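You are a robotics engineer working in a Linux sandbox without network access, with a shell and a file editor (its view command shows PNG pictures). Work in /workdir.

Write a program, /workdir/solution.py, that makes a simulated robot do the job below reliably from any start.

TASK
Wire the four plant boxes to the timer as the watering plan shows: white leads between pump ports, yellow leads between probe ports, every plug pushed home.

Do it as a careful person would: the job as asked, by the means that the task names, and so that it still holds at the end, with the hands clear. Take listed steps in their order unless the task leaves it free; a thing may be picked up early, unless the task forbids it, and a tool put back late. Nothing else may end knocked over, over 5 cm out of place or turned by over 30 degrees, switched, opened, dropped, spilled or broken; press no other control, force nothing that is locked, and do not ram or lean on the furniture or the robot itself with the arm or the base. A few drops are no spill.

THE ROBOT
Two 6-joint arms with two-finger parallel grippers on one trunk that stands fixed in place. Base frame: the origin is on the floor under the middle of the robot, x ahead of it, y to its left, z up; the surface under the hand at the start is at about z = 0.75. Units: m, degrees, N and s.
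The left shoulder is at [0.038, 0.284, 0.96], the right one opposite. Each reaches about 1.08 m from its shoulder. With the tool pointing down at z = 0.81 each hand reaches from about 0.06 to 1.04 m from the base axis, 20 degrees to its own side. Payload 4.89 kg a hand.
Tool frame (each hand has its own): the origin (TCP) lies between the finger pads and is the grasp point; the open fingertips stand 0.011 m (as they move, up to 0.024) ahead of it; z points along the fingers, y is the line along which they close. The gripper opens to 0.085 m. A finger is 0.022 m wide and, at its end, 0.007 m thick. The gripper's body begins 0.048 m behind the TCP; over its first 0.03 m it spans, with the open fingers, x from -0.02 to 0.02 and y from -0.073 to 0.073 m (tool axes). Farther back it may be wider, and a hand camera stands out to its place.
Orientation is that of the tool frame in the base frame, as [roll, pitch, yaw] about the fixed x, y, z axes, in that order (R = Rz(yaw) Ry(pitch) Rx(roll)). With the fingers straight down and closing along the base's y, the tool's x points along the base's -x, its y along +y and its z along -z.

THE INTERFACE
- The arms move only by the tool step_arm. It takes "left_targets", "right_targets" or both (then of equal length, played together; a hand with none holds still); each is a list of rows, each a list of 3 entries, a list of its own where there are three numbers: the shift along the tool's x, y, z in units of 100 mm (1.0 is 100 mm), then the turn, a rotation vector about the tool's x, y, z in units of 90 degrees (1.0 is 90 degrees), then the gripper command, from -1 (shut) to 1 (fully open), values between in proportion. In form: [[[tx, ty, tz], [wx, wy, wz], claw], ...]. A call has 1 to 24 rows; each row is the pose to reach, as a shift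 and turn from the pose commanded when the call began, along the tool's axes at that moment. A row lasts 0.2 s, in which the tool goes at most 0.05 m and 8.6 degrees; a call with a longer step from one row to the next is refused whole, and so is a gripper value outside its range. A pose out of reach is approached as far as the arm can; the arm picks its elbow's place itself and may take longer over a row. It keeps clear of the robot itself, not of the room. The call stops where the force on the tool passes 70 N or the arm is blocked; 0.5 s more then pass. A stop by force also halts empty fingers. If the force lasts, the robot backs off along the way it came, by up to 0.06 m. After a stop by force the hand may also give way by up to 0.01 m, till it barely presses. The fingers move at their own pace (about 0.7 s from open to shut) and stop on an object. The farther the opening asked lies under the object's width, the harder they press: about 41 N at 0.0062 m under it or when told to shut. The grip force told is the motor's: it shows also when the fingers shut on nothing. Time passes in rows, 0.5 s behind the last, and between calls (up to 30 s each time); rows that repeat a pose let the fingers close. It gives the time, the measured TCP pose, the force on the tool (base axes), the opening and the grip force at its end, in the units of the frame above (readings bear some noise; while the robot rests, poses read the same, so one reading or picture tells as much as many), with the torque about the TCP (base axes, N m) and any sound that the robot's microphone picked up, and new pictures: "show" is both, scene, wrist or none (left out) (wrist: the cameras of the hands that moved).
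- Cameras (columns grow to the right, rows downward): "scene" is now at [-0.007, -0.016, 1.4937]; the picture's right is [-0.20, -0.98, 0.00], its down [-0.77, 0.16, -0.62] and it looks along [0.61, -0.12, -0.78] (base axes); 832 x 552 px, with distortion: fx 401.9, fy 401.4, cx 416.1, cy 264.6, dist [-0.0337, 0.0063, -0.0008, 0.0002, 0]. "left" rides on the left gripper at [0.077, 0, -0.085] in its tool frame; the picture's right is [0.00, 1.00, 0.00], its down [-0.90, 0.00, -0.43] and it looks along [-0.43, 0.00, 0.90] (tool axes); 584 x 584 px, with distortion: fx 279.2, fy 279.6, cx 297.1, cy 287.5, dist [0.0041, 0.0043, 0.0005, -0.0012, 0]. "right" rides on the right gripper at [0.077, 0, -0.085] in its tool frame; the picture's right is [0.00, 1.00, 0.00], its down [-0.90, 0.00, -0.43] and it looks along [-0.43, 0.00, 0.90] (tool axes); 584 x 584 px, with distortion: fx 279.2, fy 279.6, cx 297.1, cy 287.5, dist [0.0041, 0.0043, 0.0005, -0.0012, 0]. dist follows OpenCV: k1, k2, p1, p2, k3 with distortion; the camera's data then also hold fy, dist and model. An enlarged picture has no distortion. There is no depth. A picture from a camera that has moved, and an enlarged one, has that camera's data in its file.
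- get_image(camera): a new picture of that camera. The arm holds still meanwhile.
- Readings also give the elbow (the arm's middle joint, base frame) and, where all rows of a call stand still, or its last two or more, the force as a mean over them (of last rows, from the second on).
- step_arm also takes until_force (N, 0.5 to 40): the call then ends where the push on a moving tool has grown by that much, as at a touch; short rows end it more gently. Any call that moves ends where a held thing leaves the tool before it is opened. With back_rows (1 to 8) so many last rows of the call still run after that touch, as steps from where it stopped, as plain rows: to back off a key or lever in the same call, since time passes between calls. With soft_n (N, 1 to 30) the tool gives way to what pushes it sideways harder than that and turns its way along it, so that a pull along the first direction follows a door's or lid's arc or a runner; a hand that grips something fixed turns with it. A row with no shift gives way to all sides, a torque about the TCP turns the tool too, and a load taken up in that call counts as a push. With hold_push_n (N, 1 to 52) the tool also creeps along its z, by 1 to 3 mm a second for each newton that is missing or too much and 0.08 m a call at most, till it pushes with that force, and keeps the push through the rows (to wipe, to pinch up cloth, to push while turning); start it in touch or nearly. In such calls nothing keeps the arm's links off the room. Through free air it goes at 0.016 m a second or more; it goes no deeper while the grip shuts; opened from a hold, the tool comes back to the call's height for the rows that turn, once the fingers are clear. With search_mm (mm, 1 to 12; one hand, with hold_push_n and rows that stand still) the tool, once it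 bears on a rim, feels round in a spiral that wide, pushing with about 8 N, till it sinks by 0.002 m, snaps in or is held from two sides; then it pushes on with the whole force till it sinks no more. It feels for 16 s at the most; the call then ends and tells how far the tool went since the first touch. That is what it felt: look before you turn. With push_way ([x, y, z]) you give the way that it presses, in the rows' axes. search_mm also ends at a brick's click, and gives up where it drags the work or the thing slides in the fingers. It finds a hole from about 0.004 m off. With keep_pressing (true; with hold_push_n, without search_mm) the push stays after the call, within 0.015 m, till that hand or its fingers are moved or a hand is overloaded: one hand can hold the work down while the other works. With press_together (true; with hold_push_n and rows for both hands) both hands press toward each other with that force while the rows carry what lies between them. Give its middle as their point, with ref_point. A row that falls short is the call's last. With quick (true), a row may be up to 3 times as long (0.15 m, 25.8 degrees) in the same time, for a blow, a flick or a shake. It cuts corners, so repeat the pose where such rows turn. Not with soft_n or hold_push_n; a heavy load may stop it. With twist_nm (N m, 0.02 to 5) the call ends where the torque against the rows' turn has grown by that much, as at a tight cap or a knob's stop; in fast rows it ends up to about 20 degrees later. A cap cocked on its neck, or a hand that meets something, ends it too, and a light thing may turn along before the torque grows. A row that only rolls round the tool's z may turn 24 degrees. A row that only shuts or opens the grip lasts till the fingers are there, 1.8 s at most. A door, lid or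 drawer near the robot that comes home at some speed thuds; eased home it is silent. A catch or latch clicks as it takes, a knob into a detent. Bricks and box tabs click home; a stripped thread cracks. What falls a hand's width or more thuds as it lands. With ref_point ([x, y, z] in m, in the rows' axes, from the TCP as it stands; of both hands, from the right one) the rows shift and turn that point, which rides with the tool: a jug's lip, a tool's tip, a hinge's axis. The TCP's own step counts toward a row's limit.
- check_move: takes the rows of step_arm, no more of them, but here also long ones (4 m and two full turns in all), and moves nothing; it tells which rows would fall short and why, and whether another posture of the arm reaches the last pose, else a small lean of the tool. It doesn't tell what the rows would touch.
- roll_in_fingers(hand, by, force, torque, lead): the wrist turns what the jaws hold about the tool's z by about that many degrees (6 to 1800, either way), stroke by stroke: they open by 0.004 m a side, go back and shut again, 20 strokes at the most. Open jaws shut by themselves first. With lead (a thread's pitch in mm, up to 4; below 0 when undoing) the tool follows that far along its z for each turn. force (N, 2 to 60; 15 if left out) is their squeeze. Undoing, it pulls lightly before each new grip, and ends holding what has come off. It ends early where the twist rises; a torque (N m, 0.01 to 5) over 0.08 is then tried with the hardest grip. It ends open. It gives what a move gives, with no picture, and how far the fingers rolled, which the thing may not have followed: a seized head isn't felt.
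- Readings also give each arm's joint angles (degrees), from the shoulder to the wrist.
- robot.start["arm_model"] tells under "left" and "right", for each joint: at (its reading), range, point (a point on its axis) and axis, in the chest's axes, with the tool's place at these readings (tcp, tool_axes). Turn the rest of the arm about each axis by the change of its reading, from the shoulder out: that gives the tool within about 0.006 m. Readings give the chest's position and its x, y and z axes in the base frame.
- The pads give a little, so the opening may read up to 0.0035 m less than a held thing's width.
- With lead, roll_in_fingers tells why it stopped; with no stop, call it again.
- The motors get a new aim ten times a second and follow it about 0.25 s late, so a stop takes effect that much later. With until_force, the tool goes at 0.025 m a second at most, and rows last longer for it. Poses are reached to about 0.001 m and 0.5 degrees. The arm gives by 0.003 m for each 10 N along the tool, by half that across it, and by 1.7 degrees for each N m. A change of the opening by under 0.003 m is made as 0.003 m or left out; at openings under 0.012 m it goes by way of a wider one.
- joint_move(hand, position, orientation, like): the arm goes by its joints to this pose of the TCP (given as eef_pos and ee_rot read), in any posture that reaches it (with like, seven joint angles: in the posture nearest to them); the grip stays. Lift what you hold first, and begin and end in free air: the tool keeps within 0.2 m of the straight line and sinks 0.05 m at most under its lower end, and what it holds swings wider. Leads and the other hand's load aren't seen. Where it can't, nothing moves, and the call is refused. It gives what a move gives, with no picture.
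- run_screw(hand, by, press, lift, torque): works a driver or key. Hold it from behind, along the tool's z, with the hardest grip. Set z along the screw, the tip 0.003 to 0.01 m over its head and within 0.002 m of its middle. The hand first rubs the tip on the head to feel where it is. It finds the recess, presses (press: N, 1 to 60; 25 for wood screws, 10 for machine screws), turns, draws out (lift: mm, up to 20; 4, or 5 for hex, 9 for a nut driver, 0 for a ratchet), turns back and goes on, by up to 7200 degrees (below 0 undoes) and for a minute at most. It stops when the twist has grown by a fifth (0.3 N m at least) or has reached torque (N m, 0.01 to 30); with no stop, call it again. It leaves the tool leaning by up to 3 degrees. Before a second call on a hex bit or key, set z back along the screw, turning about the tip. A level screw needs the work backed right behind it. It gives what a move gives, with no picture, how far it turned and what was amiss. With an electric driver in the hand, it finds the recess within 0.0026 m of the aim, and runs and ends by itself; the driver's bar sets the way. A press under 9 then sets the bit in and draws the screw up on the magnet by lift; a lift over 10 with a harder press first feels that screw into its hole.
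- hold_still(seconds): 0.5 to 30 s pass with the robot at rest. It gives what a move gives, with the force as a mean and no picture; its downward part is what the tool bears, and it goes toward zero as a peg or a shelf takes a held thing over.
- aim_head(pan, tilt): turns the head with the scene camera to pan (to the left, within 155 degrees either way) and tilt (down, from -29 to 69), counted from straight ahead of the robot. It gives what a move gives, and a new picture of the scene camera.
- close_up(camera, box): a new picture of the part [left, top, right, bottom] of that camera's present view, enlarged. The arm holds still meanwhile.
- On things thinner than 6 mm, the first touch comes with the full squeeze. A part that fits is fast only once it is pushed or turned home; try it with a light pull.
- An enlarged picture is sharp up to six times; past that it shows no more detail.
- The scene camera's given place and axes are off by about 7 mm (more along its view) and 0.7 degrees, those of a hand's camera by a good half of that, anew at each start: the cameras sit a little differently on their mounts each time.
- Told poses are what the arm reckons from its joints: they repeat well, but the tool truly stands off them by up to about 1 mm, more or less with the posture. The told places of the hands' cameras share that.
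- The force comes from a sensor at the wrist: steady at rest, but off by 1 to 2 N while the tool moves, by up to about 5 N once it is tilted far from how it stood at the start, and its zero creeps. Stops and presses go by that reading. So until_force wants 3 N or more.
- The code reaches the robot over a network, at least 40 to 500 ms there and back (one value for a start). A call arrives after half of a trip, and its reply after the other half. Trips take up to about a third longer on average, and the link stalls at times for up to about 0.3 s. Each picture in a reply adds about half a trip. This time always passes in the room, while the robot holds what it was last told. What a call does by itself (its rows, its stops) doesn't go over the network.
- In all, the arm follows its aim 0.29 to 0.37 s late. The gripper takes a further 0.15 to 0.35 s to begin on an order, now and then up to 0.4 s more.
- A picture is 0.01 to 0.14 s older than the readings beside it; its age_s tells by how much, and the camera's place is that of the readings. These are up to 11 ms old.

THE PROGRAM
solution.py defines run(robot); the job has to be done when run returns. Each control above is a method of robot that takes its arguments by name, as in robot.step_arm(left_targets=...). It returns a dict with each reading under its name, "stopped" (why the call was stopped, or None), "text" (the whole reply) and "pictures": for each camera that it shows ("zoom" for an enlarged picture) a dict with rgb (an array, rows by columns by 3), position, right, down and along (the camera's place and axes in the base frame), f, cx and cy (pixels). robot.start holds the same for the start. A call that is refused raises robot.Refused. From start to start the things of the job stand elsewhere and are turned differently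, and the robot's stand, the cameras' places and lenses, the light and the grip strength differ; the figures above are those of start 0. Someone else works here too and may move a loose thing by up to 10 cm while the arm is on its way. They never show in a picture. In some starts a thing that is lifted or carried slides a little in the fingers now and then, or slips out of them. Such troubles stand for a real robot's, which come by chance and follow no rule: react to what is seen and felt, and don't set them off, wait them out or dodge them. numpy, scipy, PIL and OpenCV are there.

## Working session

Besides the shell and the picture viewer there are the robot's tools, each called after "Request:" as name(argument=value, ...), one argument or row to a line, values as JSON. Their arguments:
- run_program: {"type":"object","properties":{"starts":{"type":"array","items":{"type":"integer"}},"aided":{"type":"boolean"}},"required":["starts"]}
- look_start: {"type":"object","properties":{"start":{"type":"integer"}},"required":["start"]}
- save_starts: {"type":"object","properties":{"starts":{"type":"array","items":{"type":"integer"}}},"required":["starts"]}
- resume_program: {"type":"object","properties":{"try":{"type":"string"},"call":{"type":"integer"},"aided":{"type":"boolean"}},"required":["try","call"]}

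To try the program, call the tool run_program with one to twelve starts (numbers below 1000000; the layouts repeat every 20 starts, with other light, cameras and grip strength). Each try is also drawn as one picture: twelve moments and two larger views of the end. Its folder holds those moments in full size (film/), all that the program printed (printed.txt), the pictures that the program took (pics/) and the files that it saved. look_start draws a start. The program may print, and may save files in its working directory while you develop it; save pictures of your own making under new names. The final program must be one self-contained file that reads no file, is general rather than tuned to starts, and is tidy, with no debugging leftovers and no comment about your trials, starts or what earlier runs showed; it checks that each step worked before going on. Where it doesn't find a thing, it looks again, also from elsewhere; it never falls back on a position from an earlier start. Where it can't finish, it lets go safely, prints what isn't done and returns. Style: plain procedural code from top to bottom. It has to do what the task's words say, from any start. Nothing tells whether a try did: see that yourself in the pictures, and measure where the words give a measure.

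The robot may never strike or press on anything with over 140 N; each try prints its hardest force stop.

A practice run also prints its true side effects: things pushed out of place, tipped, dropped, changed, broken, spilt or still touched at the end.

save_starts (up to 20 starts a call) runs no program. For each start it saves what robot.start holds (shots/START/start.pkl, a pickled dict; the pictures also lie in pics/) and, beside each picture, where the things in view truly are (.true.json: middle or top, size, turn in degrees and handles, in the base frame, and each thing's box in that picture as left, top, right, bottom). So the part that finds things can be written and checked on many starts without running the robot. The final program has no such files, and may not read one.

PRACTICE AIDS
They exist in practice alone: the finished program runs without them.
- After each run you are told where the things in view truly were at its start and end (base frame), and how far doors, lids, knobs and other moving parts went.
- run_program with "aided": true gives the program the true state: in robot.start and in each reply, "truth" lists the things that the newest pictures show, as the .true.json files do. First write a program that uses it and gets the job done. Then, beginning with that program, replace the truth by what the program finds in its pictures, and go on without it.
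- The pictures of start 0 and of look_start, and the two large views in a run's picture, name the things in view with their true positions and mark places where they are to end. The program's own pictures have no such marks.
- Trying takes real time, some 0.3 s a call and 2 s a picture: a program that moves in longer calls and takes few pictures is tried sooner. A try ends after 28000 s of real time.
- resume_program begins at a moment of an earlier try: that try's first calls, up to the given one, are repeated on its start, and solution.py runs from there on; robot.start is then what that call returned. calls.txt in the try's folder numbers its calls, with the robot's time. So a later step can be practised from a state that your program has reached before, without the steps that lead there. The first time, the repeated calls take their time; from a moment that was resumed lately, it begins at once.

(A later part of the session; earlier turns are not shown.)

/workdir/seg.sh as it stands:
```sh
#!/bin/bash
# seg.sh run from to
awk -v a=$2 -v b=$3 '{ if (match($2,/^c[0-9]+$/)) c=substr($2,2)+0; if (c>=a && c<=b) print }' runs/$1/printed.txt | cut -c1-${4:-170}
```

```bash
cd /workdir && cat src/80_handle.py
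```

```text
# ---------------------------------------------------------------- handling a plug
# While a hand holds a plug, offset is the middle of the plug's body in the tool's frame.

def pose_holding(point, angles, offset):
    """The pose that brings what lies at offset in the tool's frame to that point."""
    return np.r_[point - tool_axes(*angles) @ offset, angles]


def grasp_pose(bot, hand, plug):
    return pose_holding(plug[:3], (wrist_yaw(bot, hand, plug, plug[3]), np.clip(plug[4], -25, 25), 0.0), IN_FINGERS)


def near_rack(bot, point, yaw):
    """Whether the gripper, down at the desk over that point, would touch the rack or its plugs."""
    rack = bot["rack"]["left"]
    x, y, _ = to_rack(rack, point)
    sideways = abs(np.sin(np.radians(yaw - rack["yaw"])))
    if any(abs(y - port) < 0.026 for port in bot["seated"]) and x > -0.05 - 0.01 * sideways:
        return True
    return abs(y) < 0.31 and x > -0.022 - 0.035 * sideways


def locate_plug(bot, hand, kind, plug):
    """Measure a plug from both sides and from close by. Gives it and the side views, or None if it's gone."""
    over = raised(grasp_pose(bot, hand, plug), CLEAR_Z)
    across = heading(plug[3] + 90) * np.copysign(1, (bot["aim"][hand] - over)[:3] @ heading(plug[3] + 90))
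    views = []
    for way in (across, -across):
        aside = next((d for d in (0.08, 0.06, 0.04) if stretch(bot, hand, over[:3] + d * way) < REACH), 0.0)
        if not travel(bot, hand, [shifted(over, aside * way)]):
            return None
        views.append(view_of(bot, hand, plug, 0.12, 0.0004))
    known = np.array([other[:2] for lead in bot["leads"][kind] for other in lead["plugs"]])
    close = [found for found, _ in find_plugs(views[0], kind) if abs(wrap(found[3] - plug[3])) < 30
             and np.linalg.norm(found[:2] - plug[:2]) < min(0.025, *np.linalg.norm(found[:2] - known, axis=1) + 0.001)]
    if not close:
        return None
    plug, match = plug_in_space(views, kind, close[0])
    pose = grasp_pose(bot, hand, plug)
    if match < 0.3 or not move(bot, {hand: [raised(pose, CARRY_Z)]}):
        return None
    creep(bot, hand, [shifted(pose, 0.035 * UP)])
    plug, match = plug_in_space(views + [view_of(bot, hand, plug, 0.08, 0.0003)], kind, plug)
    return (plug, views) if match > 0.3 else None


def take_plug(bot, hand, plug, views):
    """Grip the plug under the hand, first rolling it clear of what lies beside it. Gives its offset or None."""
    pose = grasp_pose(bot, hand, plug)
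    _, left, forward = tool_axes(*pose[3:]).T
    roll = min(np.arange(-0.012, 0.0121, 0.002), key=lambda shift: 2000 * abs(shift)
               + clutter_beside(views, pose[:3] + IN_FINGERS[2] * forward, plug[3], shift, 2 * PLUG_RADIUS))
    beside = shifted(pose, np.clip(roll, -0.002, 0.002) * left)
    heights = (0.018, 0.012, 0.009, 0.006) + ((0.003, 0.0) if abs(roll) < 0.003 else ())
    met = not creep(bot, hand, [shifted(beside, -height * forward) for height in heights], 5)
    if abs(roll) > 0.003:
        pose = shifted(pose, roll * left)
        lift = -((pose - measured(bot, hand))[:3] @ forward + 0.001 * met) * forward
        beyond = shifted(pose, lift + np.copysign(0.002, roll) * left)
        creep(bot, hand, [shifted(beside, lift), beyond, beyond] + [shifted(pose, part * lift) for part in (1, 1, 0.5, 0)])
    for _ in range(2):
        here = measured(bot, hand)
        overlap = FINGERTIP - (plug[:3] - here[:3]) @ forward
        if overlap < 0.0005:
            return None
        if abs(set_grip(bot, hand, 0.0) - 2 * PLUG_RADIUS) < 0.0013:
            here = measured(bot, hand)
            return tool_axes(*here[3:]).T @ (plug[:3] - here[:3]) * [1, 0, 1]
        set_grip(bot, hand, OPEN_GAP)
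        if overlap < 0.0025:
            return None
        move(bot, {hand: [shifted(here, (0.0015 - overlap) * forward)]})
    return None


def holds_plug(bot, hand):
    return abs(finger_gap(bot, hand) - 2 * PLUG_RADIUS) < 0.002


def lift_lead(bot, hand, mate, spot):
    """Raise the held plug till its mate hangs free, and take that over the spot. True if nothing tugged."""
    rack, start = bot["rack"][hand], bot["aim"][hand]
    x, y, _ = to_rack(rack, (start[:3] + mate[:3]) / 2)
    middle = from_rack(rack, (np.clip(x, OPEN_X, -0.14), y, 0.0))
    path = [raised(start, CARRY_Z), raised(np.r_[middle, wrist_yaw(bot, hand, middle, start[3]), 0, 0], LIFT_Z - 0.14)]
    for point in (middle, spot):
        yaw = arm_heading(bot, hand, point)
        path.append(raised(np.r_[point + 0.025 * heading(yaw), yaw, 30, 0], LIFT_Z))
    return creep(bot, hand, path)


def carry_to_port(bot, hand, offset, y):
    """Bring the held plug over the other cords and in front of the port at y, keeping its cord off the rack."""
    rack, start = bot["rack"][hand], bot["aim"][hand]
    x_from, y_from, _ = to_rack(rack, start[:3])
    end = raised(pose_holding(from_rack(rack, (-0.105, y, 0.0)), (rack["yaw"], 0, 0), offset), CARRY_Z)
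    bow = np.r_[from_rack(rack, (min(x_from, -0.15) / 2 - 0.075, 0.3 * y_from + 0.7 * y, 0.0)),
                0.4 * start[3] + 0.6 * end[3], 0, 0]
    return creep(bot, hand, [raised(start, CARRY_Z), raised(bow, CARRY_Z), end]) and holds_plug(bot, hand)


def hold_rack(bot, hand, beside):
    """Press the rack down on the desk, a hand's width beside that point. True if the hand bears on it."""
    rack = bot["rack"][hand]
    y = to_rack(rack, beside)[1]
    place = min((place for place in HOLD_Y if (place - y) * SIDE[hand] > 0.133), key=lambda place: abs(place - y))
    angles = (rack["yaw"] - 30 * SIDE[hand], 20, 0)
    pose = pose_holding(from_rack(rack, (0.017, place, TOP_OVER_PORT)), angles, np.array([0.011, 0, FINGERTIP]))
    bot["gap"][hand] = 0.0
    if not move(bot, {hand: [raised(pose, CLEAR_Z)]}) or not feel_down(bot, hand, pose, 0.004, 0.006):
        return False
    return move(bot, {hand: [bot["aim"][hand]] * 4}, hold_push_n=30, keep_pressing=True,
                push_way=(-UP @ tool_axes(*angles)).tolist())


def release_rack(bot, hand):
    move(bot, {hand: [raised(bot["aim"][hand], CLEAR_Z + 0.01)]})
    bot["gap"][hand] = OPEN_GAP


def press(bot, hand, kind, offset, force, **options):
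    """Press the held plug toward the rack; gives how far it stays short of home."""
    tip = (offset - [PLUG_FRONT + PIN_LENGTH[kind], 0, 0]).tolist()
    move(bot, {hand: [bot["aim"][hand]] * 5}, hold_push_n=force, push_way=[-1, 0, 0], ref_point=tip, **options)
    here = measured(bot, hand)
    return -PLUG_FRONT - to_rack(bot["rack"][hand], here[:3] + tool_axes(*here[3:]) @ offset)[0]


def grip_neck(bot, hand, offset):
    """Grip a plug whose pin is in a port anew, behind its shoulder, where it can't slide. Gives its offset."""
    for back in (0.023, 0.007):
        set_grip(bot, hand, 2 * PLUG_RADIUS + 0.004)
        move(bot, {hand: [shifted(bot["aim"][hand], -back * heading(bot["rack"][hand]["yaw"]))]})
        offset = offset - [back, 0, 0]
        if set_grip(bot, hand, 0.0) < 2 * PLUG_RADIUS - 0.002:
            break
    return offset


def press_held(bot, hand, kind, offset):
    """Press harder and harder till the plug snaps, while the other hand holds the rack; then ease off."""
    other = OTHER[hand]
    for force in (25, 32, 39, 46, 52) if hold_rack(bot, other, measured(bot, hand)[:3]) else (22,):
        if force > 25 and holds_plug(bot, hand):
            press(bot, hand, kind, offset, 2)
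            offset = grip_neck(bot, hand, offset)
        if press(bot, hand, kind, offset, force) < -0.012 or "snap" in bot["sounds"]:
            break
    short = press(bot, hand, kind, offset, 2)
    release_rack(bot, other)
    return short


def push_home(bot, hand, kind, offset, y):
    """Feel the held plug into the port at y and press till it snaps. True if it is home."""
    rack = bot["rack"][hand]
    inward = heading(rack["yaw"])
    home = pose_holding(seated_plug(rack, y)[:3], (rack["yaw"], 0, 0), offset)
    ready = shifted(home, -(PIN_LENGTH[kind] + 0.005) * inward)
    bot["sounds"], bot["doubt"], entered = "", True, False
    if creep(bot, hand, [shifted(ready, 0.044 * UP - 0.004 * inward), ready], 2 * TUG) and holds_plug(bot, hand):
        # The rack stands loose and gives way most easily at its ends, so a harder push needs the other hand.
        short = press(bot, hand, kind, offset, 25 - 48 * abs(y), search_mm=5)
        entered = "sank" in str(bot["reply"]["stopped"]) and holds_plug(bot, hand)
        if entered and "snap" not in bot["sounds"]:
            short = press_held(bot, hand, kind, offset)
        if "snap" in bot["sounds"]:
            bot["doubt"] = abs(short) > 0.005
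            return True
    came_out = creep(bot, hand, [shifted(measured(bot, hand), -(PIN_LENGTH[kind] + 0.015) * inward)], 2 * TUG)
    return entered and not came_out


def let_go(bot, hand):
    for _ in range(2):
        if set_grip(bot, hand, OPEN_GAP) > OPEN_GAP - 0.004:
            break


def lay_down(bot, hand, offset, spot, tether):
    """Lay the held plug on that spot, or as near as its cord allows, with the cord toward tether. Gives the plug."""
    away = spot - tether[:3]
    yaw = wrist_yaw(bot, hand, spot, np.clip(np.degrees(np.arctan2(away[1], away[0])), -100, 100))
    pose = pose_holding(spot, (yaw, 0, 0), offset)
    creep(bot, hand, [raised(bot["aim"][hand], CARRY_Z), raised(pose, CARRY_Z)])
    feel_down(bot, hand, shifted(bot["aim"][hand], (pose[2] - bot["aim"][hand][2]) * UP), 0.01, 0.007)
    here = measured(bot, hand)
    return np.r_[here[:3] + tool_axes(*here[3:]) @ offset, here[3], 0.0]


def take_by_cord(bot, hand, kind, plug):
    """Grip the cord close behind a plug that can't be gripped where it lies. Gives the plug's offset or None."""
    view = unveiled(overview(bot, to_rack(bot["rack"][hand], plug[:3])[1], -0.12), kind)
    view["foreign"] = cv2.dilate(view[OTHER[kind]], np.ones((19, 19)))
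    course = follow_cord(view, kind, plug, [], 0.13)[0]
    best_cost, best = np.inf, None
    for k in range(1, len(course) - 8):
        way = course[k - 1] - course[k + 1]
        yaw = wrist_yaw(bot, hand, course[k], np.degrees(np.arctan2(way[1], way[0])))
        cost = clutter_beside([view], course[k], yaw, 0.0, 0.006) + 150 * likeness_at(view, "foreign", course)[k] + 10 * k
        if cost < best_cost and likeness_at(view, kind, course[k - 1:k + 2]).min() > 0.4 \
                and not near_rack(bot, course[k], yaw) and stretch(bot, hand, course[k]) < REACH:
            best_cost, best = cost, (course[k], (yaw, 0, 0))
    if best is None:
        return None
    pose = pose_holding(*best, FINGERTIP * UP)
    bot["gap"][hand] = 0.014
    travel(bot, hand, [raised(pose, CLEAR_Z)])
    feel_down(bot, hand, pose, 0.01, 0.008)
    move(bot, {hand: [shifted(bot["aim"][hand], -0.001 * UP)]})
    if 0.001 < set_grip(bot, hand, 0.0) < 0.009:
        return np.array([-np.linalg.norm(best[0] - plug[:3]), 0.0, FINGERTIP])
    return None


def grip_at_port(bot, hand, y, gap):
    """Shut the hand on the plug that stands off the port at y by gap. True if it holds it."""
    rack = bot["rack"][hand]
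    pose = shifted(grasp_pose(bot, hand, seated_plug(rack, y)), -gap * heading(rack["yaw"]))
    bot["sounds"] = ""
    if travel(bot, hand, [raised(pose, CLEAR_Z)]) and creep(bot, hand, [pose], 5):
        set_grip(bot, hand, 0.0)
    return holds_plug(bot, hand)


def unplug(bot, hand, y):
    """Pull the plug out of the port at y, while the other hand holds the rack. Gives its offset or None."""
    other, outward = OTHER[hand], -heading(bot["rack"][hand]["yaw"])
    if grip_at_port(bot, hand, y, 0.0) and hold_rack(bot, other, bot["aim"][hand][:3]):
        move(bot, {hand: [shifted(bot["aim"][hand], 0.003 * k * outward) for k in range(1, 11)]})
    release_rack(bot, other)
    move(bot, {other: [park_pose(bot, other)]})
    if "pop" not in bot["sounds"]:
        return None
    bot["seated"].discard(y)
    return IN_FINGERS
```

```bash
cd /workdir && cat src/10_head.py src/60_motion.py src/90_job.py
```

```text
"""Wire the four plant boxes to the timer as the watering plan shows.

The head camera finds the rack (timer and boxes) and reads the plan. Each hand
camera is then calibrated on the row of ports. Lead by lead, a hand finds a
plug, takes it from above, checks how it sits in the fingers and pushes it in
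till it snaps home. At the end every port is inspected once more.

Units are metres, newtons and degrees. The rack frame has its origin in the
middle of the row of ports, x into the rack, y to the left and z up.
"""
import cv2
import numpy as np
from scipy import ndimage
from scipy.optimize import least_squares, linear_sum_assignment
from scipy.spatial.transform import Rotation

HANDS = ("left", "right")
SIDE = {"left": 1.0, "right": -1.0}
OTHER = {"left": "right", "right": "left", "pump": "probe", "probe": "pump"}
UP = np.array([0.0, 0.0, 1.0])

# The rack.
DESK_Z = 0.75
PORT_OVER_DESK = 0.036
TOP_OVER_PORT = 0.024
BOX_Y = (0.243, 0.168, -0.168, -0.243)
BOX_HUES = {"FERN": (42, 85), "LILY": (4, 17), "PILEA": (125, 160), "POTHOS": (92, 112)}
KINDS = ("pump", "probe")
BOX_PORT_Y = {"pump": 0.016, "probe": -0.016}
TIMER_PORT_Y = {"pump": (0.105, 0.075, 0.045, 0.015), "probe": (-0.015, -0.045, -0.075, -0.105)}
HOLD_Y = (0.11, 0.055, 0.0, -0.055, -0.11) + BOX_Y
HOLE_RADIUS = {"pump": 0.0033, "probe": 0.0023}
PORTS = [(kind, y) for kind in KINDS
         for y in TIMER_PORT_Y[kind] + tuple(box + BOX_PORT_Y[kind] for box in BOX_Y)]

# The arms.
FULL_GAP = 0.085
WRIST_OFFSET = 0.133
WRIST_TURN = 171.0
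REACH = 0.89
OPEN_GAP = 0.02
FINGERTIP = 0.0237
CLEAR_Z = DESK_Z + 0.125
CARRY_Z = DESK_Z + 0.11
LIFT_Z = DESK_Z + 0.47
TUG = 6
IN_FINGERS = np.array([-0.003, 0.0, 0.0177])

# The plan: where its board stands behind the rack, and its cells' spans right of a box's label.
PLAN_FOOT = (0.138, 0.0, 0.0)
PLAN_LEAN = 30.0
PLAN_CELLS = {"pump": (0.055, 0.195), "probe": (0.215, 0.345)}
DIGITS = (
    ".+##+.. .+###+. .+###+. ...+##.",
    "####+.. +##+##+ +#++##+ ...###.",
    "+.+#+.. +#...## ++...## ..+###.",
    "..+#+.. .....## ....+#+ ..#.##.",
    "..+#+.. ....##. ..+##+. .#+.##.",
    "..+#+.. ..+##+. ...+##. +#..##.",
    "..+#+.. .+##... .....## ##++##+",
    "..+#+.. +##.... ##...## #######",
    "++###+. ###++++ ###+##+ ....##.",
    "####### ####### .+###+. ....##.",
)

# The leads. Lengths along a plug count from the middle of its body toward its pin.
PLUG_RADIUS = 0.006
PLUG_FRONT = 0.013
PLUG_TAIL = -0.023
PIN_LENGTH = {"pump": 0.010, "probe": 0.014}
CORD_LENGTH = 0.40
LYING_Z = -0.025
OPEN_X = -0.19
NO_CORD = 25.0
LEVEL_STEPS = np.diag([0.0005, 0.0005, 0, 2, 0])[[0, 1, 3]]


# ---------------------------------------------------------------- moving
# A pose is (x, y, z, yaw, pitch, roll), with the angles as tool_axes takes them.

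def arm_base(bot, hand):
    start = bot["robot"].start
    return np.array(start["chest position"]) + start["arm_model"][hand]["point"][0]


def stretch(bot, hand, point):
    return np.linalg.norm((point[:3] - arm_base(bot, hand))[:2])


def arm_heading(bot, hand, point):
    dx, dy = (point[:3] - arm_base(bot, hand))[:2]
    return np.degrees(np.arctan2(dy, dx) + SIDE[hand] * np.arcsin(WRIST_OFFSET / np.hypot(dx, dy)))


def wrist_yaw(bot, hand, point, yaw):
    """The yaw, give or take full turns, that the wrist can take up at that point."""
    middle = arm_heading(bot, hand, point)
    return middle + np.clip(wrap(yaw - middle), -WRIST_TURN, WRIST_TURN)


def measured(bot, hand):
    position = np.array(bot["reply"][hand + "_eef_pos"], float)
    axes = turn("xyz", bot["reply"][hand + "_ee_rot"]) @ np.diag([-1.0, 1.0, -1.0])
    yaw, roll, pitch = Rotation.from_matrix(axes).as_euler("ZXY", degrees=True)
    middle = arm_heading(bot, hand, position)
    return np.r_[position, middle + wrap(yaw - middle), -pitch, roll]


def split_path(start, waypoints):
    """Poses through the waypoints, no farther apart than one row may go."""
    poses = []
    for end in waypoints:
        angle = abs(end[3] - start[3]) + np.linalg.norm(end[4:] - start[4:])
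        count = max(1, int(np.ceil(max(np.linalg.norm(end[:3] - start[:3]) / 0.045, angle / 8.4))))
        poses += [start + (end - start) * k / count for k in range(1, count + 1)]
        start = end
    return poses


def as_row(start, pose, gap):
    axes = tool_axes(*start[3:])
    shift = axes.T @ (pose[:3] - start[:3]) / 0.1
    twist = Rotation.from_matrix(axes.T @ tool_axes(*pose[3:])).as_rotvec(degrees=True) / 90
    return [shift.tolist(), twist.tolist(), 2 * gap / FULL_GAP - 1]


def move(bot, paths, **options):
    """Lead each named hand through its waypoints. True if nothing stopped the way."""
    poses = {hand: split_path(bot["aim"][hand], path) for hand, path in paths.items()}
    count = max(len(path) for path in poses.values())
    for first in range(0, count, 24):
        part = {hand: [path[min(k, len(path) - 1)] for k in range(first, min(first + 24, count))]
                for hand, path in poses.items()}
        rows = {hand + "_targets": [as_row(bot["aim"][hand], pose, bot["gap"][hand]) for pose in path]
                for hand, path in part.items()}
        reply = bot["reply"] = bot["robot"].step_arm(**rows, **options)
        bot["sounds"] += " " + str(reply.get("heard", ""))
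        for hand, path in part.items():
            error = measured(bot, hand) - path[-1]
            if reply["stopped"] or "hold_push_n" in options:
                trust = 1.0
            elif "until_force" in options:
                trust = 0.0
            else:
                trust = 0.5 if np.linalg.norm(error[:3]) < 0.002 else 1.0
            bot["aim"][hand] = path[-1] + trust * error
        if reply["stopped"]:
            return False
    return True


def creep(bot, hand, waypoints, force=TUG):
    """Go slowly, and stop where the hand meets something or a cord tugs at it. True if it got there."""
    return move(bot, {hand: waypoints}, until_force=force)


def feel_down(bot, hand, pose, above, below):
    """Creep to just above a pose, then feel downward very gently. True if the hand has met something."""
    heights = np.linspace(above, -below, int((above + below) / 0.0015) + 2)
    return not creep(bot, hand, [shifted(pose, height * UP) for height in heights], 4)


def rack_pose(rack, point, yaw=0.0, pitch=0.0):
    return np.r_[from_rack(rack, point), rack["yaw"] + yaw, pitch, 0.0]


def park_pose(bot, hand):
    middle = bot["rack"][hand]["origin"][1] if bot["rack"] else 0.0
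    return np.array([0.45, middle + 0.5 * SIDE[hand], DESK_Z + 0.25, 0.0, 0.0, 0.0])


def shifted(pose, shift):
    return np.r_[pose[:3] + shift, pose[3:]]


def raised(pose, height):
    return shifted(pose, max(height - pose[2], 0.0) * UP)


def park(bot):
    return move(bot, {hand: [raised(bot["aim"][hand], CLEAR_Z), park_pose(bot, hand)] for hand in HANDS})


def travel(bot, hand, waypoints):
    """Take an empty hand over the rack's height to its waypoints while the other one makes room."""
    paths = {hand: [raised(bot["aim"][hand], CLEAR_Z)] + waypoints}
    other = OTHER[hand]
    if np.linalg.norm((bot["aim"][other] - park_pose(bot, other))[:3]) > 0.02:
        paths[other] = [raised(bot["aim"][other], CLEAR_Z), park_pose(bot, other)]
    if move(bot, paths):
        return True
    move(bot, {other: [raised(bot["aim"][other], CLEAR_Z), park_pose(bot, other)]})
    return move(bot, {hand: [raised(bot["aim"][hand], CLEAR_Z)] + waypoints})


def set_grip(bot, hand, gap):
    """Open or shut the fingers where the hand stands; gives the opening that they came to."""
    bot["gap"][hand] = gap
    move(bot, {hand: [bot["aim"][hand]]})
    return finger_gap(bot, hand)


def withdraw(bot, hand, target):
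    """Take an empty hand from among the cords to target, shedding a cord that has caught on a finger."""
    above = raised(bot["aim"][hand], CLEAR_Z)
    for lean in (35, 45, 45):
        if creep(bot, hand, [above, target]):
            return True
        slack = raised(np.r_[0.7 * bot["aim"][hand][:3] + 0.3 * above[:3], above[3], 0, 0], CLEAR_Z + 0.02)
        creep(bot, hand, [slack], 2 * TUG)
        set_grip(bot, hand, FULL_GAP)
        for roll in (lean, -lean, 0):
            creep(bot, hand, [np.r_[bot["aim"][hand][:5], roll]], 2 * TUG)
        set_grip(bot, hand, OPEN_GAP)
    return False


def finger_gap(bot, hand):
    return bot["reply"][hand + "_finger_gap"]


def close_up(bot, camera, box):
    reply = bot["robot"].close_up(camera=camera, box=[int(edge) for edge in box])
    return reply["pictures"]["zoom"]


def picture_of(bot, hand, point, size):
    """A close-up of what lies within that size round a point, from where the hand stands."""
    pose, first = measured(bot, hand), bot["robot"].start
    in_tool = tool_axes(*pose[3:]).T @ (point - pose[:3])
    as_at_start = first[hand + "_eef_pos"] + turn("xyz", first[hand + "_ee_rot"]) @ in_tool
    camera = remount(first["pictures"][hand], bot["mount"][hand])
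    half = np.clip(0.55 * size * camera["f"] / ((as_at_start - camera["position"]) @ camera["along"]), 50, 280)
    middle = np.clip(project(camera, as_at_start), half, np.array(camera["rgb"].shape[1::-1]) - half)
    return remount(close_up(bot, hand, np.r_[middle - half, middle + half]), bot["mount"][hand])


def view_of(bot, hand, plug, size, cell):
    return top_view([picture_of(bot, hand, plug[:3], size)], plug[:3], plug[3], size, size, cell)


# ---------------------------------------------------------------- the job
# A lead is a dict: its loose plugs, whether each was seen in the last survey,
# and the port (by its y) that holds its other end, if any.

def choose_step(bot, kind, ports, attempt):
    """The lead to work on, with the plug to take put first, and the ports with that plug's port first."""
    rack = bot["rack"]["left"]
    for lead in bot["leads"][kind]:
        if lead["port"] in ports:
            ports = sorted(ports, key=lambda y: y == lead["port"])
            if lead["seen"][0] and attempt < 4:
                return lead, ports
            # The loose end can't be had where it lies, so the lead is lifted out by its other end.
            lead.update(plugs=[seated_plug(rack, lead["port"])] + lead["plugs"], port=None)
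            return lead, ports[::-1]
    spare = [lead for lead in bot["leads"][kind] if lead["port"] is None and any(lead["seen"])]
    if not spare:
        return None, ports
    middle = from_rack(rack, (0, np.mean(ports), 0))
    lead = min(spare, key=lambda lead: sum(np.linalg.norm(plug[:3] - middle) for plug in lead["plugs"]))
    places = to_rack(rack, np.array(lead["plugs"])[:, :3])
    # The plug that lies more in the open waits.
    first = (abs(places[:, 0] - OPEN_X).argmax() + attempt // 3) % 2 if all(lead["seen"]) else np.argmax(lead["seen"])
    lead["plugs"] = [lead["plugs"][first], lead["plugs"][1 - first]]
    return lead, sorted(ports, key=lambda y: abs(y - places[first, 1]))


def choose_hand(bot, plug, y):
    """The hand to take a plug with, and whether it can also put it into the port at y."""
    port = seated_plug(bot["rack"]["left"], y)
    farthest = {hand: max(stretch(bot, hand, plug), stretch(bot, hand, port))
                for hand in HANDS if y * SIDE[hand] > -0.11}
    hand = min(farthest, key=farthest.get)
    if farthest[hand] < REACH:
        return hand, True
    return min(HANDS, key=lambda hand: stretch(bot, hand, plug)), False


def pick_up(bot, hand, kind, plug):
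    """Take a plug: by its body, or by its cord where that has failed twice. Gives its offset or None."""
    if bot["misses"] >= 2 or near_rack(bot, plug[:3], plug[3]):
        bot["misses"] = 0
        return take_by_cord(bot, hand, kind, plug)
    located = locate_plug(bot, hand, kind, plug)
    offset = None if located is None else take_plug(bot, hand, *located)
    bot["misses"] = bot["misses"] + 1 if offset is None else 0
    return offset


def plug_in(bot, kind, lead, ports):
    """One try to bring the lead's first plug home in the first port; failing that, it is laid on a bare spot."""
    plug, (y, far) = lead["plugs"][0], ports
    hand, direct = choose_hand(bot, plug, y)
    port, far_port = (seated_plug(bot["rack"][hand], place) for place in ports)
    mate = lead["plugs"][1] if lead["port"] is None else far_port
    # A mate that is dragged along springs about and catches on rims, so it is lifted to a bare spot.
    lift = lead["port"] is None and (plug_axis(plug) @ (port - plug)[:3] > -0.01
                                     or np.linalg.norm((mate - port)[:3]) > CORD_LENGTH - 0.04)
    if lift or not direct:
        bot["views"].append(overview(bot, 0.0))
    offset = unplug(bot, hand, y) if y in bot["seated"] else pick_up(bot, hand, kind, plug)
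    lead["handled"] = True
    if offset is not None:
        ready = holds_plug(bot, hand) and offset[2] < FINGERTIP - 0.001
        if ready and lift:
            spot = free_spot(bot, [choose_hand(bot, far_port, far)[0]], port, far)
            ready = lift_lead(bot, hand, mate, spot)
            mate = lead["plugs"][1] = np.r_[spot, 0, 0] if ready else mate
        if ready and direct and carry_to_port(bot, hand, offset, y) and push_home(bot, hand, kind, offset, y):
            bot["seated"].add(y)
        elif finger_gap(bot, hand) > 0.001:
            lead["plugs"][0] = lay_down(bot, hand, offset, free_spot(bot, [hand] if direct else HANDS, mate, y), mate)
    let_go(bot, hand)
    if y not in bot["seated"]:
        withdraw(bot, hand, park_pose(bot, hand))
        return False
    withdraw(bot, hand, rack_pose(bot["rack"][hand], (-0.08, y, 0.2)))
    lead.update(plugs=lead["plugs"][1:], port=y)
    bot["leads"][kind] = [lead for lead in bot["leads"][kind] if lead["plugs"]]
    return True


def connect(bot, kind, ports):
    """Join two ports by one lead of that kind, trying each plug several times. False if the rack is lost."""
    attempt = 0
    for _ in range(14):
        if bot["seated"].issuperset(ports):
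            break
        if (bot["doubt"] or attempt > 1) and not follow_rack(bot):
            return False
        if bot["leads"].get(kind):
            survey(bot, kind)
        else:
            first_survey(bot, kind)
        lead, order = choose_step(bot, kind, ports, attempt)
        if lead is None:
            break
        attempt = 0 if plug_in(bot, kind, lead, order) else attempt + 1
    return True


def press_again(bot, kind, y, gap):
    """Push home a plug that stands off its port by gap."""
    hand = choose_hand(bot, seated_plug(bot["rack"]["left"], y), y)[0]
    if grip_at_port(bot, hand, y, gap):
        press_held(bot, hand, kind, IN_FINGERS)
    let_go(bot, hand)
    withdraw(bot, hand, park_pose(bot, hand))


def note_loose(bot, kind, ports, y):
    """Take note that the plug of the port at y has come out."""
    bot["seated"].discard(y)
    lead = next((lead for lead in bot["leads"][kind] if lead["port"] == y), None)
    if lead is None:
        lead = {"plugs": []}
        bot["leads"][kind].append(lead)
    lead["plugs"].append(np.r_[from_rack(bot["rack"]["left"], (-0.06, y, LYING_Z)), 0, 0])
    lead.update(port=next((port for port in ports if port in bot["seated"]), None), handled=True)


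def wire(bot):
    """Read the plan and make its links, going over them again where the inspection finds fault."""
    rough, plan = study_plan(bot)
    if plan is None or not calibrate(bot, rough):
        return
    links = [(name, kind, (box + BOX_PORT_Y[kind], TIMER_PORT_Y[kind][plan[name, kind] - 1]))
             for name, box in zip(rough["boxes"], BOX_Y) for kind in KINDS]
    # Leads that cross the rack's middle go first, inner boxes before outer ones,
    # so that no slack comes to lie on plugs that are still waiting.
    bot["links"] = sorted(links, key=lambda link: (link[2][0] * link[2][1] > 0, abs(link[2][0])))
    bot["gap"] = dict.fromkeys(HANDS, OPEN_GAP)
    for last in (False, False, True):
        if not all(connect(bot, kind, ports) for _, kind, ports in bot["links"]):
            return
        gaps = inspect_ports(bot)
        faults = [(kind, ports, y) for _, kind, ports in bot["links"] for y in bot["seated"].intersection(ports)
                  if gaps[y] is None or gaps[y] > 0.003]
        if not faults and len(bot["seated"]) == len(PORTS):
            return
        for kind, ports, y in faults:
            if gaps[y] is None or last:
                note_loose(bot, kind, ports, y)
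            else:
                press_again(bot, kind, y, gaps[y])


def run(robot):
    bot = {"robot": robot, "reply": robot.start, "gap": dict.fromkeys(HANDS, FULL_GAP), "sounds": "",
           "rack": None, "links": [], "leads": {}, "seated": set(), "misses": 0, "doubt": False}
    bot["aim"] = {hand: measured(bot, hand) for hand in HANDS}
    try:
        wire(bot)
    except robot.Refused as refusal:
        print("Stopped, as the robot refused a call:", refusal)
    for hand in HANDS:
        if bot["gap"][hand] < OPEN_GAP:
            move(bot, {hand: [shifted(bot["aim"][hand], -0.06 * UP)]}, until_force=4)
            let_go(bot, hand)
    park(bot)
    missing = [f"the {kind} lead of {name}" for name, kind, ports in bot["links"] if not bot["seated"].issuperset(ports)]
    if not bot["links"]:
        print("Not done: no lead is plugged in, as the rack, its ports or its plan weren't seen.")
    elif missing:
        print("Not done:", ", ".join(missing) + ".")
    else:
        print("All eight leads are plugged in as the plan shows.")
```

```bash
cd /workdir && cat src/70_survey.py; cat dev.py; ./seg.sh 019_start68 468 500 400
```

```text
# ---------------------------------------------------------------- looking round

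def study_plan(bot):
    """The rack's rough pose and the plan, from the head camera; (None, None) if it can't see them."""
    robot = bot["robot"]
    park(bot)
    for aim in (None, (0, 45), (12, 38), (-12, 38), (0, 55)):
        reply = robot.aim_head(pan=aim[0], tilt=aim[1]) if aim else robot.get_image(camera="scene")
        picture = reply["pictures"]["scene"]
        rack = find_rack(picture)
        if rack is None:
            continue
        corners = [(x, y, z) for x, z in ((0.10, -0.02), (0.26, 0.22)) for y in (-0.25, 0.25)]
        pixels = np.clip(project(picture, from_rack(rack, corners)), 0, picture["rgb"].shape[1::-1])
        plan = read_plan(close_up(bot, "scene", np.r_[pixels.min(axis=0), pixels.max(axis=0)]), rack)
        if plan:
            return rack, plan
    return None, None


def calibrate(bot, rough):
    """View the ports from several sides to get, for each hand, the rack's pose and its camera's mount."""
    views = (((-0.10, 0.17, 0.09), 0, 30, (130, 130, 460, 460)),
             ((-0.06, 0.16, 0.06), 55, 25, (130, 150, 460, 480)),
             ((-0.06, 0.20, 0.05), 0, 45, (130, 130, 460, 460)),
             ((-0.06, 0.16, 0.06), -55, 25, (130, 150, 460, 480)),
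             ((-0.05, 0.15, 0.05), 0, 0, (170, 260, 420, 510)))
    for sidestep in (0.0, 0.03, -0.02):
        bot["rack"] = dict.fromkeys(HANDS + ("scene",), rough)
        bot["mount"] = dict.fromkeys(HANDS, np.zeros(6))
        sightings, miss = {hand: [] for hand in HANDS}, dict.fromkeys(HANDS, np.inf)
        for (x, y, z), yaw, pitch, box in views:
            move(bot, {hand: [rack_pose(bot["rack"][hand], (x, (y + sidestep) * SIDE[hand], z), yaw, pitch)]
                       for hand in HANDS})
            for hand in HANDS:
                picture = close_up(bot, hand, box)
                ports = match_ports(remount(picture, bot["mount"][hand]), bot["rack"][hand],
                                    0.16 * SIDE[hand], 0.02 if sightings[hand] else 0.05)
                if ports:
                    sightings[hand].append((picture, *ports))
                    bot["rack"][hand], bot["mount"][hand], miss[hand] = fit_rack(sightings[hand], rough)
        if all(len(sightings[hand]) >= 4 and miss[hand] < 0.0005 for hand in HANDS):
            return True
    return False


def shift_rack(bot, old, new):
    """Carry each camera's idea of the rack's pose along with a move from old to new."""
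    bot["rack"] = {camera: dict(rack, origin=from_rack(new, to_rack(old, rack["origin"])),
                                yaw=rack["yaw"] + new["yaw"] - old["yaw"])
                   for camera, rack in bot["rack"].items()}


def sight_port(bot, kind, y):
    """Where a free port is seen in the rack's frame, or None."""
    hand = "left" if y > 0 else "right"
    rack = bot["rack"][hand]
    travel(bot, hand, [rack_pose(rack, (-0.02, y, 0.085), 0, 25)])
    picture = picture_of(bot, hand, from_rack(rack, (0, y, 0)), 0.08)
    holes = [np.array([0, *place]) for name, *place in dark_discs(picture, rack, (y - 0.024, y + 0.024), (-0.03, 0.03))
             if name == kind]
    if not holes:
        return None
    eye = to_rack(rack, picture["position"])
    sight = min(holes, key=lambda hole: np.linalg.norm(hole - [0, y, 0])) - eye
    return eye - sight * eye[2] / sight[2]


def follow_rack(bot):
    """Look where the rack stands now: with the head, then at its outermost free ports. False if it isn't seen."""
    park(bot)
    old, new = bot["rack"]["scene"], find_rack(bot["robot"].get_image(camera="scene")["pictures"]["scene"])
    if new and (np.linalg.norm(new["origin"] - old["origin"]) > 0.018 or abs(new["yaw"] - old["yaw"]) > 4.5):
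        shift_rack(bot, old, new)
    free = sorted((y, kind) for kind, y in PORTS if y not in bot["seated"])
    seen = [(y, sight_port(bot, kind, y)) for y, kind in sorted({free[0], free[-1]})]
    seen = [(y, point) for y, point in seen if point is not None]
    if any(np.linalg.norm(point - [0, y, 0]) > 0.002 for y, point in seen):
        span = seen[-1][1] - seen[0][1]
        yaw = np.degrees(np.arctan2(-span[0], span[1])) if span[1] > 0.1 else 0.0
        origin = np.mean([point - y * heading(yaw + 90) for y, point in seen], axis=0)
        old = bot["rack"]["left"]
        shift_rack(bot, old, {"origin": from_rack(old, origin), "yaw": old["yaw"] + yaw})
    bot["doubt"] = False
    return bool(new or seen)


def overview(bot, y, x=-0.15):
    """A top view of the desk in front of the rack, from above that place in the rack's frame."""
    hand = min(HANDS, key=lambda h: stretch(bot, h, from_rack(bot["rack"][h], (x, y, 0))))
    rack = bot["rack"][hand]
    travel(bot, hand, [rack_pose(rack, (x, y, 0.2), 0, 7)])
    pictures = [remount(close_up(bot, hand, box), bot["mount"][hand])
                for box in ((0, 0, 312, 312), (272, 0, 584, 312))]
    return top_view(pictures, from_rack(rack, (-0.17, y, LYING_Z)), rack["yaw"], 0.33, 0.62, 0.001)


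def seated_plug(rack, y):
    return np.r_[from_rack(rack, (-PLUG_FRONT, y, 0.0)), rack["yaw"], 0.0]


def inspect_ports(bot):
    """For each port that was filled, how far its plug stands off it; None where the plug is gone."""
    gaps = {}
    for hand, middle in (("left", 0.205), ("left", 0.06), ("right", -0.06), ("right", -0.205)):
        rack = bot["rack"][hand]
        travel(bot, hand, [rack_pose(rack, (-0.015, middle + 0.07 * SIDE[hand], 0.11), 90 * SIDE[hand])])
        view = view_of(bot, hand, seated_plug(rack, middle), 0.15, 0.0004)
        for kind, y in PORTS:
            if y in bot["seated"] and abs(y - middle) < 0.06:
                offs = np.arange(-0.006, PIN_LENGTH[kind], 0.0005)
                plugs = seated_plug(rack, y) - np.outer(offs, np.r_[heading(rack["yaw"]), 0, 0])
                match = outline_match(view, kind, plugs, 0.0015)
                # A plug in a shadow shows that it is there, but not exactly where.
                gaps[y] = offs[match.argmax()] if match.max() > 0.35 else 0.0 if match.max() > 0.13 else None
    return gaps


def loose_plugs(bot, view, kind):
    """The plugs of a view that aren't in a port."""
    seated = [project(view, seated_plug(bot["rack"]["left"], y)[:3]) for y in bot["seated"]]
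    return [(plug, quality) for plug, quality in find_plugs(view, kind)
            if all(np.linalg.norm(project(view, plug[:3]) - pixel) * view["cell"] > 0.018 for pixel in seated)]


def sight_plugs(bot, kind, count, places):
    """Look from place after place till that many loose plugs are clearly seen; the views are kept."""
    plugs, bot["views"] = [], []
    for place in places:
        bot["views"].append(overview(bot, *place))
        for view in (bot["views"][-1], unveiled(bot["views"][-1], kind)):
            plugs = best_apart(plugs + loose_plugs(bot, view, kind))
            if sum(quality > 0.5 for _, quality in plugs) >= count:
                return plugs
    return plugs


def cord_costs(views, kind, plugs):
    """For each two plugs, how unlikely it looks that one cord joins them."""
    costs = np.full((len(plugs), len(plugs)), NO_CORD)
    for view in views if len(plugs) > 2 else []:
        for k, plug in enumerate(plugs):
            if costs[k].min() > 0.3 * NO_CORD:
                endings = follow_cord(view, kind, plug, plugs, CORD_LENGTH + 0.04)[1]
                costs[k] = costs[:, k] = np.minimum(costs[k], endings)
    return costs


def first_survey(bot, kind):
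    """Find the unused leads of one kind, starting over their tray."""
    side = 1 if kind == "pump" else -1
    count = sum(name == kind and y not in bot["seated"] for name, y in PORTS)
    found = sight_plugs(bot, kind, count, [(y * side,) for y in (0.2, 0.4, 0.0, -0.2, -0.4)])
    plugs = [plug for plug, _ in found[:min(count, len(found)) // 2 * 2]]
    apart = np.array([[np.linalg.norm(a[:3] - b[:3]) for a in plugs] for b in plugs])
    pairs = cheapest_pairing(cord_costs(bot["views"], kind, plugs) + 20 * apart, list(range(len(plugs))))[0]
    bot["leads"][kind] = [{"plugs": [plugs[a], plugs[b]], "seen": [True, True], "port": None} for a, b in pairs]


def survey(bot, kind):
    """Bring the leads of one kind up to date: where their loose plugs lie and which belong together."""
    leads = bot["leads"][kind]
    owners = [k for k, lead in enumerate(leads) for _ in lead["plugs"]]
    plugs = [plug for lead in leads for plug in lead["plugs"]]
    side = np.sign(np.mean([to_rack(bot["rack"]["left"], plug[:3])[1] for plug in plugs]))
    places = [(0.2 * side,), (0.0, -0.12), (0.36 * side, -0.12), (-0.2 * side,)]
    found = sight_plugs(bot, kind, len(plugs), places)
    costs = np.zeros((len(plugs), len(found)))
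    for k, plug in enumerate(plugs):
        weight = 0.3 if leads[owners[k]].get("handled") else 1.0
        costs[k] = [weight * np.log1p(np.linalg.norm(plug[:2] - other[:2]) / 0.01) - 8 * min(quality, 0.65)
                    for other, quality in found]
    seen, matches = linear_sum_assignment(costs)
    for old, new in zip(seen, matches):
        plugs[old] = found[new][0]

    owners += [k for k, lead in enumerate(leads) if lead["port"] is not None]
    costs = np.full((len(owners), len(owners)), NO_CORD)
    costs[:len(plugs), :len(plugs)] = cord_costs(bot["views"], kind, plugs)
    costs[len(plugs):, len(plugs):] = np.inf
    costs += 0.25 * NO_CORD * np.not_equal.outer(owners, owners)
    bot["leads"][kind] = [{"plugs": [plugs[k] for k in pair if k < len(plugs)],
                           "seen": [k in seen for k in pair if k < len(plugs)],
                           "port": leads[owners[pair[1]]]["port"] if pair[1] >= len(plugs) else None}
                          for pair in cheapest_pairing(costs, list(range(len(owners))))[0]]


def free_spot(bot, hands, tether, y):
    """A bare place that the hands reach, a slack cord's length from tether on the side of the port at y."""
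    rack = bot["rack"]["left"]
    x_from, y_from, _ = to_rack(rack, tether[:3])
    aside = np.sqrt(max(0.27 ** 2 - (OPEN_X - x_from) ** 2, 0.0))
    wish = from_rack(rack, (OPEN_X, y_from + np.copysign(aside, y - y_from), LYING_Z))
    best_merit, best = -np.inf, None
    for view in bot["views"]:
        taken = (np.maximum(view["pump"], view["probe"]) > 0.6) | (view["rim"] > 0) | ~view["seen"]
        taken = cv2.morphologyEx(taken.astype(np.uint8), cv2.MORPH_OPEN, np.ones((2, 2)))
        room = cv2.distanceTransform(np.pad(1 - taken, 1), cv2.DIST_L2, 5)[1:-1, 1:-1] * view["cell"]
        excess = [abs(to_rack(rack, view["grid"])[..., 0] - OPEN_X) - 0.035]
        excess += [np.linalg.norm((view["grid"] - arm_base(bot, hand))[..., :2], axis=2) - REACH + 0.04 for hand in hands]
        merit = (np.minimum(room, 0.045) - 0.1 * np.linalg.norm(view["grid"] - wish, axis=2)
                 - 0.7 * np.maximum(excess, 0).sum(axis=0))
        if merit.max() > best_merit:
            best_merit, best = merit.max(), view["grid"][np.unravel_index(merit.argmax(), merit.shape)]
    return best


# ======== DEV
import time as _t, pickle as _pk
np.set_printoptions(precision=4,suppress=True,linewidth=200)
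_B={'n':0}
def _fmt(v):
    if isinstance(v,dict): return '{..}' if ('robot' in v or 'grid' in v) else '{'+','.join(f'{k}:{_fmt(x)}' for k,x in v.items())+'}'
    if isinstance(v,(list,tuple)): return '('+', '.join(_fmt(x) for x in v)+')'
    if isinstance(v,np.ndarray): return '['+' '.join('%.4f'%x if abs(x)<1.2 else '%.1f'%x for x in v.ravel())+']'
    if isinstance(v,(float,np.floating)): return '%.4f'%v
    return str(v)
def _wrap(name,pre=False):
    f=globals()[name]
    def g(bot,*a,**k):
        _B['bot']=bot
        if pre: print(f"{bot['reply']['time']:.0f} c{_B.get('c',0)} >{name}",_fmt(a))
        r=f(bot,*a,**k)
        print(f"{bot['reply']['time']:.0f} c{_B.get('c',0)}  {name}",_fmt(a) if name in('sight_port','shift_rack','press_again','draw_out') else a[0] if a and isinstance(a[0],str) else '','->',_fmt(r) if name!='study_plan' else _fmt(r[0])+str(r[1] and list(r[1].values())))
        if name=='calibrate': print(_fmt(bot['rack']),_fmt(bot['mount']))
        if name in('survey','first_survey'):
            print('     leads',[(l['port'] and round(l['port'],3),[(*(to_rack(bot['rack']['left'],p[:3])[:2]*1000).round().astype(int).tolist(),int(p[3])) for p in l['plugs']]) for l in bot['leads'][a[0]]])
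        if name in('plug_in','calibrate'):
            _pk.dump({k:v for k,v in bot.items() if k in('rack','mount','leads','seated','gap','aim')},open(f"state_{_B.get('c',0):03d}.pkl",'wb'))
        return r
    globals()[name]=g
for _n in ['study_plan','calibrate','first_survey','survey','locate_plug','take_plug','carry_to_port','lift_lead','free_spot','hold_rack','unplug','press','sight_port','shift_rack','push_home','lay_down','take_by_cord','grip_neck','withdraw','follow_rack','inspect_ports','press_again']:
    if _n in globals(): _wrap(_n)
_wrap('plug_in',True)
_move=move
def move(bot,paths,**o):
    ok=_move(bot,paths,**o); r=bot['reply']
    if not ok or o or r.get('heard'):
        h=list(paths)[0]
        print(f"      mv {r['time']} {h}",{k:v for k,v in o.items() if k in('until_force','hold_push_n','search_mm')},_fmt(measured(bot,h)),r[h+'_ft_force'],r[h+'_finger_gap'],r[h+'_gripper_force'],r.get(f'the {h} tool went since the first touch',''),'HEARD '+str(r['heard']) if r.get('heard') else '',(r['stopped'] or '').split('): ')[-1].replace('the force on the tool changed by as much as was asked','touch').split(';')[0][:90])
    return ok
def _draw(view,found,tag):
    im=(np.clip(np.dstack([view['pump']*.8,view['pump']*.8+view['probe']*.8,view['pump']*.8+view['probe']*.8+view['rim']*.4]),0,1)*255).astype(np.uint8)
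    P=lambda X:project(view,X).round().astype(np.int32)
    for pl,q in found:
        ax=plug_axis(pl);n=np.cross(ax,[0,0,1]);c=pl[:3]
        cv2.polylines(im,[P(np.array([c+a*ax+b*n for a,b in [(-.013,.006),(.013,.006),(.023,0),(.013,-.006),(-.013,-.006)]]))],True,(0,0,255),1)
        cv2.putText(im,'%d'%(q*100),tuple(int(v) for v in P(c+0.03*ax)+[-8,4]),0,0.4,(0,255,0),1)
    cv2.imwrite(f"d{_B.get('c',0):03d}_{tag}.jpg",im)
_fp=find_plugs
def find_plugs(view,kind):
    r=_fp(view,kind); _draw(view,r,'ov' if view['cell']>0.0009 else 'ab'); print('     q',[round(float(q),2) for _,q in r]); return r
_vo=view_of
def view_of(bot,hand,plug,size,cell):
    v=_vo(bot,hand,plug,size,cell)
    tr=[t for t in _B.get('truth') or [] if 'plug' in t['name'] and np.linalg.norm(np.array(t['centre'])-plug[:3])<0.015]
    if tr and cell<0.00035: print('     TRUE',tr[0]['centre'],tr[0]['yaw'],tr[0]['tilt'],'vs',_fmt(plug))
    _B.setdefault('log',[]).append(dict(z=_B['z'],c=_B['c'],hand=hand,plug=plug,size=size,cell=cell,mount=bot['mount'][hand],true=tr,pose=measured(bot,hand)))
    _pk.dump(_B['log'],open('views.pkl','wb'))
    return v
class _R:
    def __init__(s,r): s.r=r; s.start=r.start; s.Refused=r.Refused
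    def __getattr__(s,n):
        def f(**k):
            _B['c']=_B.get('c',0)+1
            if n=='close_up': _B['z']=_B.get('z',-1)+1
            x=getattr(s.r,n)(**k)
            if x.get('truth'): _B['truth']=x['truth']
            if x.get('time',0)>_B.get('limit',2200): raise TimeoutError
            return x
        return f
_run=run
def run(robot):
    t=_t.time()
    try: _run(_R(robot))
    except TimeoutError: print('LIMIT')
    b=_B['bot']
    if b['rack']:
        sc=robot.get_image(camera='scene')['pictures']['scene']; px=project(sc,from_rack(b['rack']['scene'],[(x,y,-0.03) for x in(-0.3,0.1) for y in(-0.42,0.42)]))
        px=np.clip(px,0,[831,551]); z=robot.close_up(camera='scene',box=[int(v) for v in np.r_[px.min(0),px.max(0)]])['pictures']['zoom']; cv2.imwrite('final.png',z['rgb'][:,:,::-1])
        print('rack now',_fmt(find_rack(sc)))
    print('real',_t.time()-t); print(' '*3000)
1614 c468  survey pump -> None
     leads [(0.259, [(-192, 18, -99)])]
1614 c468 >plug_in (pump, {plugs:([0.4772 -0.0720 0.7608 -99.0 0.0000]),seen:(True),port:0.2590}, (0.0750, 0.2590))
     q [0.95]
      mv 1627.3 right {'until_force': 6} [0.4790 -0.0712 0.8091 -98.5 0.6000 0.1000] [0.2, 0.1, -0.3] 0.02 0.0   
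1627 c475  locate_plug right -> ([0.4783 -0.0741 0.7563 -98.3 0.4167], ({..}, {..}))
      mv 1630.8 right {'until_force': 5} [0.4792 -0.0709 0.7746 -98.5 0.6000 0.0000] [0.3, 0.3, 1.4] 0.02 0.4   
1633 c477  take_plug right -> [-0.0031 -0.0000 0.0185]
      mv 1641.6 right {'until_force': 6} [0.5609 -0.0154 0.8595 0.1000 -0.1000 0.0000] [-0.4, 0.2, -1.1] 0.012 32.6   
1642 c478  carry_to_port right -> True
      mv 1647.4 right {'until_force': 12} [0.6375 -0.0157 0.8043 0.1000 -0.1000 0.0000] [-0.1, 0.3, -0.4] 0.012 33.1   
      mv 1665.9 right {'hold_push_n': 21.4, 'search_mm': 5} [0.6505 -0.0160 0.8020 0.3974 -0.3000 0.5000] [-3.8, 3.3, -2.1] 0.0116 32.4 [0.0036, -0.0004, -0.0028]  
1666 c480  press right -> 0.0026
      mv 1667.5 right {'until_force': 12} [0.6481 -0.0162 0.8021 0.3979 -0.2000 0.6000] [-5.8, -0.3, -1.0] 0.0116 32.6   touch
1668 c481  push_home right -> False
1668 c481  free_spot  -> [0.4995 0.0119 0.7608]
      mv 1669.0 right {'until_force': 6} [0.6480 -0.0161 0.8029 0.2976 -0.2000 0.7000] [-3.0, 1.3, 0.6] 0.0116 32.6   touch
      mv 1670.4 right {'until_force': 4} [0.6485 -0.0160 0.8026 0.1976 -0.2000 0.7000] [-2.3, 0.5, 0.9] 0.0116 32.0   touch
1670 c483  lay_down right -> [0.6516 -0.0158 0.7841 0.1976 0.0000]
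      mv 1700.9 right {'until_force': 6} [0.4496 -0.5905 0.9994 0.1990 -0.2000 0.3000] [0.3, 0.6, -0.2] 0.0204 0.1   
1701 c485  withdraw right -> True
1701 c485  plug_in pump -> False
1707 c489  sight_port (probe, -0.2590) -> [-0.0001 -0.2590 0.0000]
1711 c491  sight_port (pump, 0.0750) -> None
1711 c491  follow_rack  -> True
     q []
     q []
     q []
     q []
     q [0.57, 0.46]
1726 c500  survey pump -> None
     leads [(0.259, [(-27, 654, 80)])]
1726 c500 >plug_in (pump, {plugs:([0.6446 0.5634 0.7608 80.0 0.0000]),seen:(True),port:0.2590}, (0.0750, 0.2590))
     q [0.65, 0.61, 0.59, 0.58, 0.34]
```

```bash
cd /workdir && ls runs/019_start68/pics | sed -n '/^3[12]/p' ; grep -n "^32[0-6]" runs/019_start68/calls.txt | cut -c1-900
```

```text
315_zoom.json
315_zoom.png
316_zoom.json
316_zoom.png
318_zoom.json
318_zoom.png
320_zoom.json
320_zoom.png
323_zoom.json
323_zoom.png
320:320 1153.0 s step_arm
321:321 1158.8 s step_arm
322:322 1177.1 s step_arm
323:323 1178.7 s step_arm
324:324 1180.2 s step_arm
325:325 1181.6 s step_arm
326:326 1183.3 s step_arm
```

```bash
cd /workdir && grep -h -A1 "search_mm" runs/01[0-9]_*/printed.txt | grep -v "^--" | paste - - | python3 -c "
import sys,re,collections
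rows=collections.defaultdict(list)
for l in sys.stdin:
    m=re.search(r'\] (\[[-0-9., ]*\]) ([0-9.]+) ([0-9.]+) (\[[-0-9., e]*\])? ?(.*)\t.*-> ([-0-9.]+)',l)
    if not m: print('??',l[:200]); continue
    rows[re.sub(r'[0-9.]+','#',m.group(5))].append((float(m.group(6)),m.group(4),m.group(1)))
for k,v in rows.items():
    print(len(v),repr(k)); print('   ',sorted(round(x[0]*1000,1) for x in v)[::max(1,len(v)//25)])
    if len(v)<15: 
        for x in v: print('      ',x)
"
```

```text
192 ' it sank and bears again, or is held from two sides'
    [-44.1, 0.7, 1.2, 1.6, 1.8, 2.1, 2.6, 2.7, 3.0, 3.1, 3.3, 3.4, 3.5, 3.5, 3.6, 3.7, 3.8, 3.8, 4.0, 4.0, 4.2, 4.3, 4.4, 4.5, 4.6, 4.8, 5.1, 7.6]
457 'HEARD snap it sank and bears again, or is held from two sides'
    [-4.5, -2.4, -2.0, -1.5, -1.4, -1.3, -1.1, -1.0, -1.0, -0.9, -0.8, -0.8, -0.7, -0.7, -0.6, -0.5, -0.5, -0.4, -0.3, -0.2, -0.2, -0.1, 0.0, 0.2, 0.5, 1.0]
11 ' '
    [-61.0, -60.4, 2.6, 3.2, 3.2, 3.7, 3.9, 4.2, 4.5, 13.3, 13.5]
       (0.0037, '[0.0052, 0.0, 0.0005]', '[-7.3, -1.3, -12.9]')
       (-0.0604, '[0.0824, 0.0024, 0.0032]', '[-0.2, -0.1, 0.3]')
       (-0.061, None, '[0.1, 0.0, -0.7]')
       (0.0045, '[0.0049, -0.0001, 0.0003]', '[-6.9, 2.5, 1.9]')
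       (0.0039, '[0.003, -0.0005, -0.001]', '[-7.1, 9.6, -2.0]')
       (0.0032, '[0.0033, -0.0007, -0.0027]', '[-10.8, 10.8, 1.0]')
       (0.0133, '[0.0001, -0.0021, 0.0057]', '[-9.3, 2.9, 0.6]')
       (0.0135, '[0.0002, -0.005, -0.0022]', '[-10.0, -1.7, 1.9]')
       (0.0042, '[0.0027, -0.0003, -0.0008]', '[-12.8, 1.7, 2.9]')
       (0.0032, '[0.0036, 0.001, 0.0002]', '[-4.5, -12.3, -6.3]')
       (0.0026, '[0.0036, -0.0004, -0.0028]', '[-3.8, 3.3, -2.1]')
1 ' the held thing left the tool'
    [0.8]
       (0.0008, '[0.0031, 0.0018, 0.0017]', '[-0.2, 0.6, 0.4]')
```

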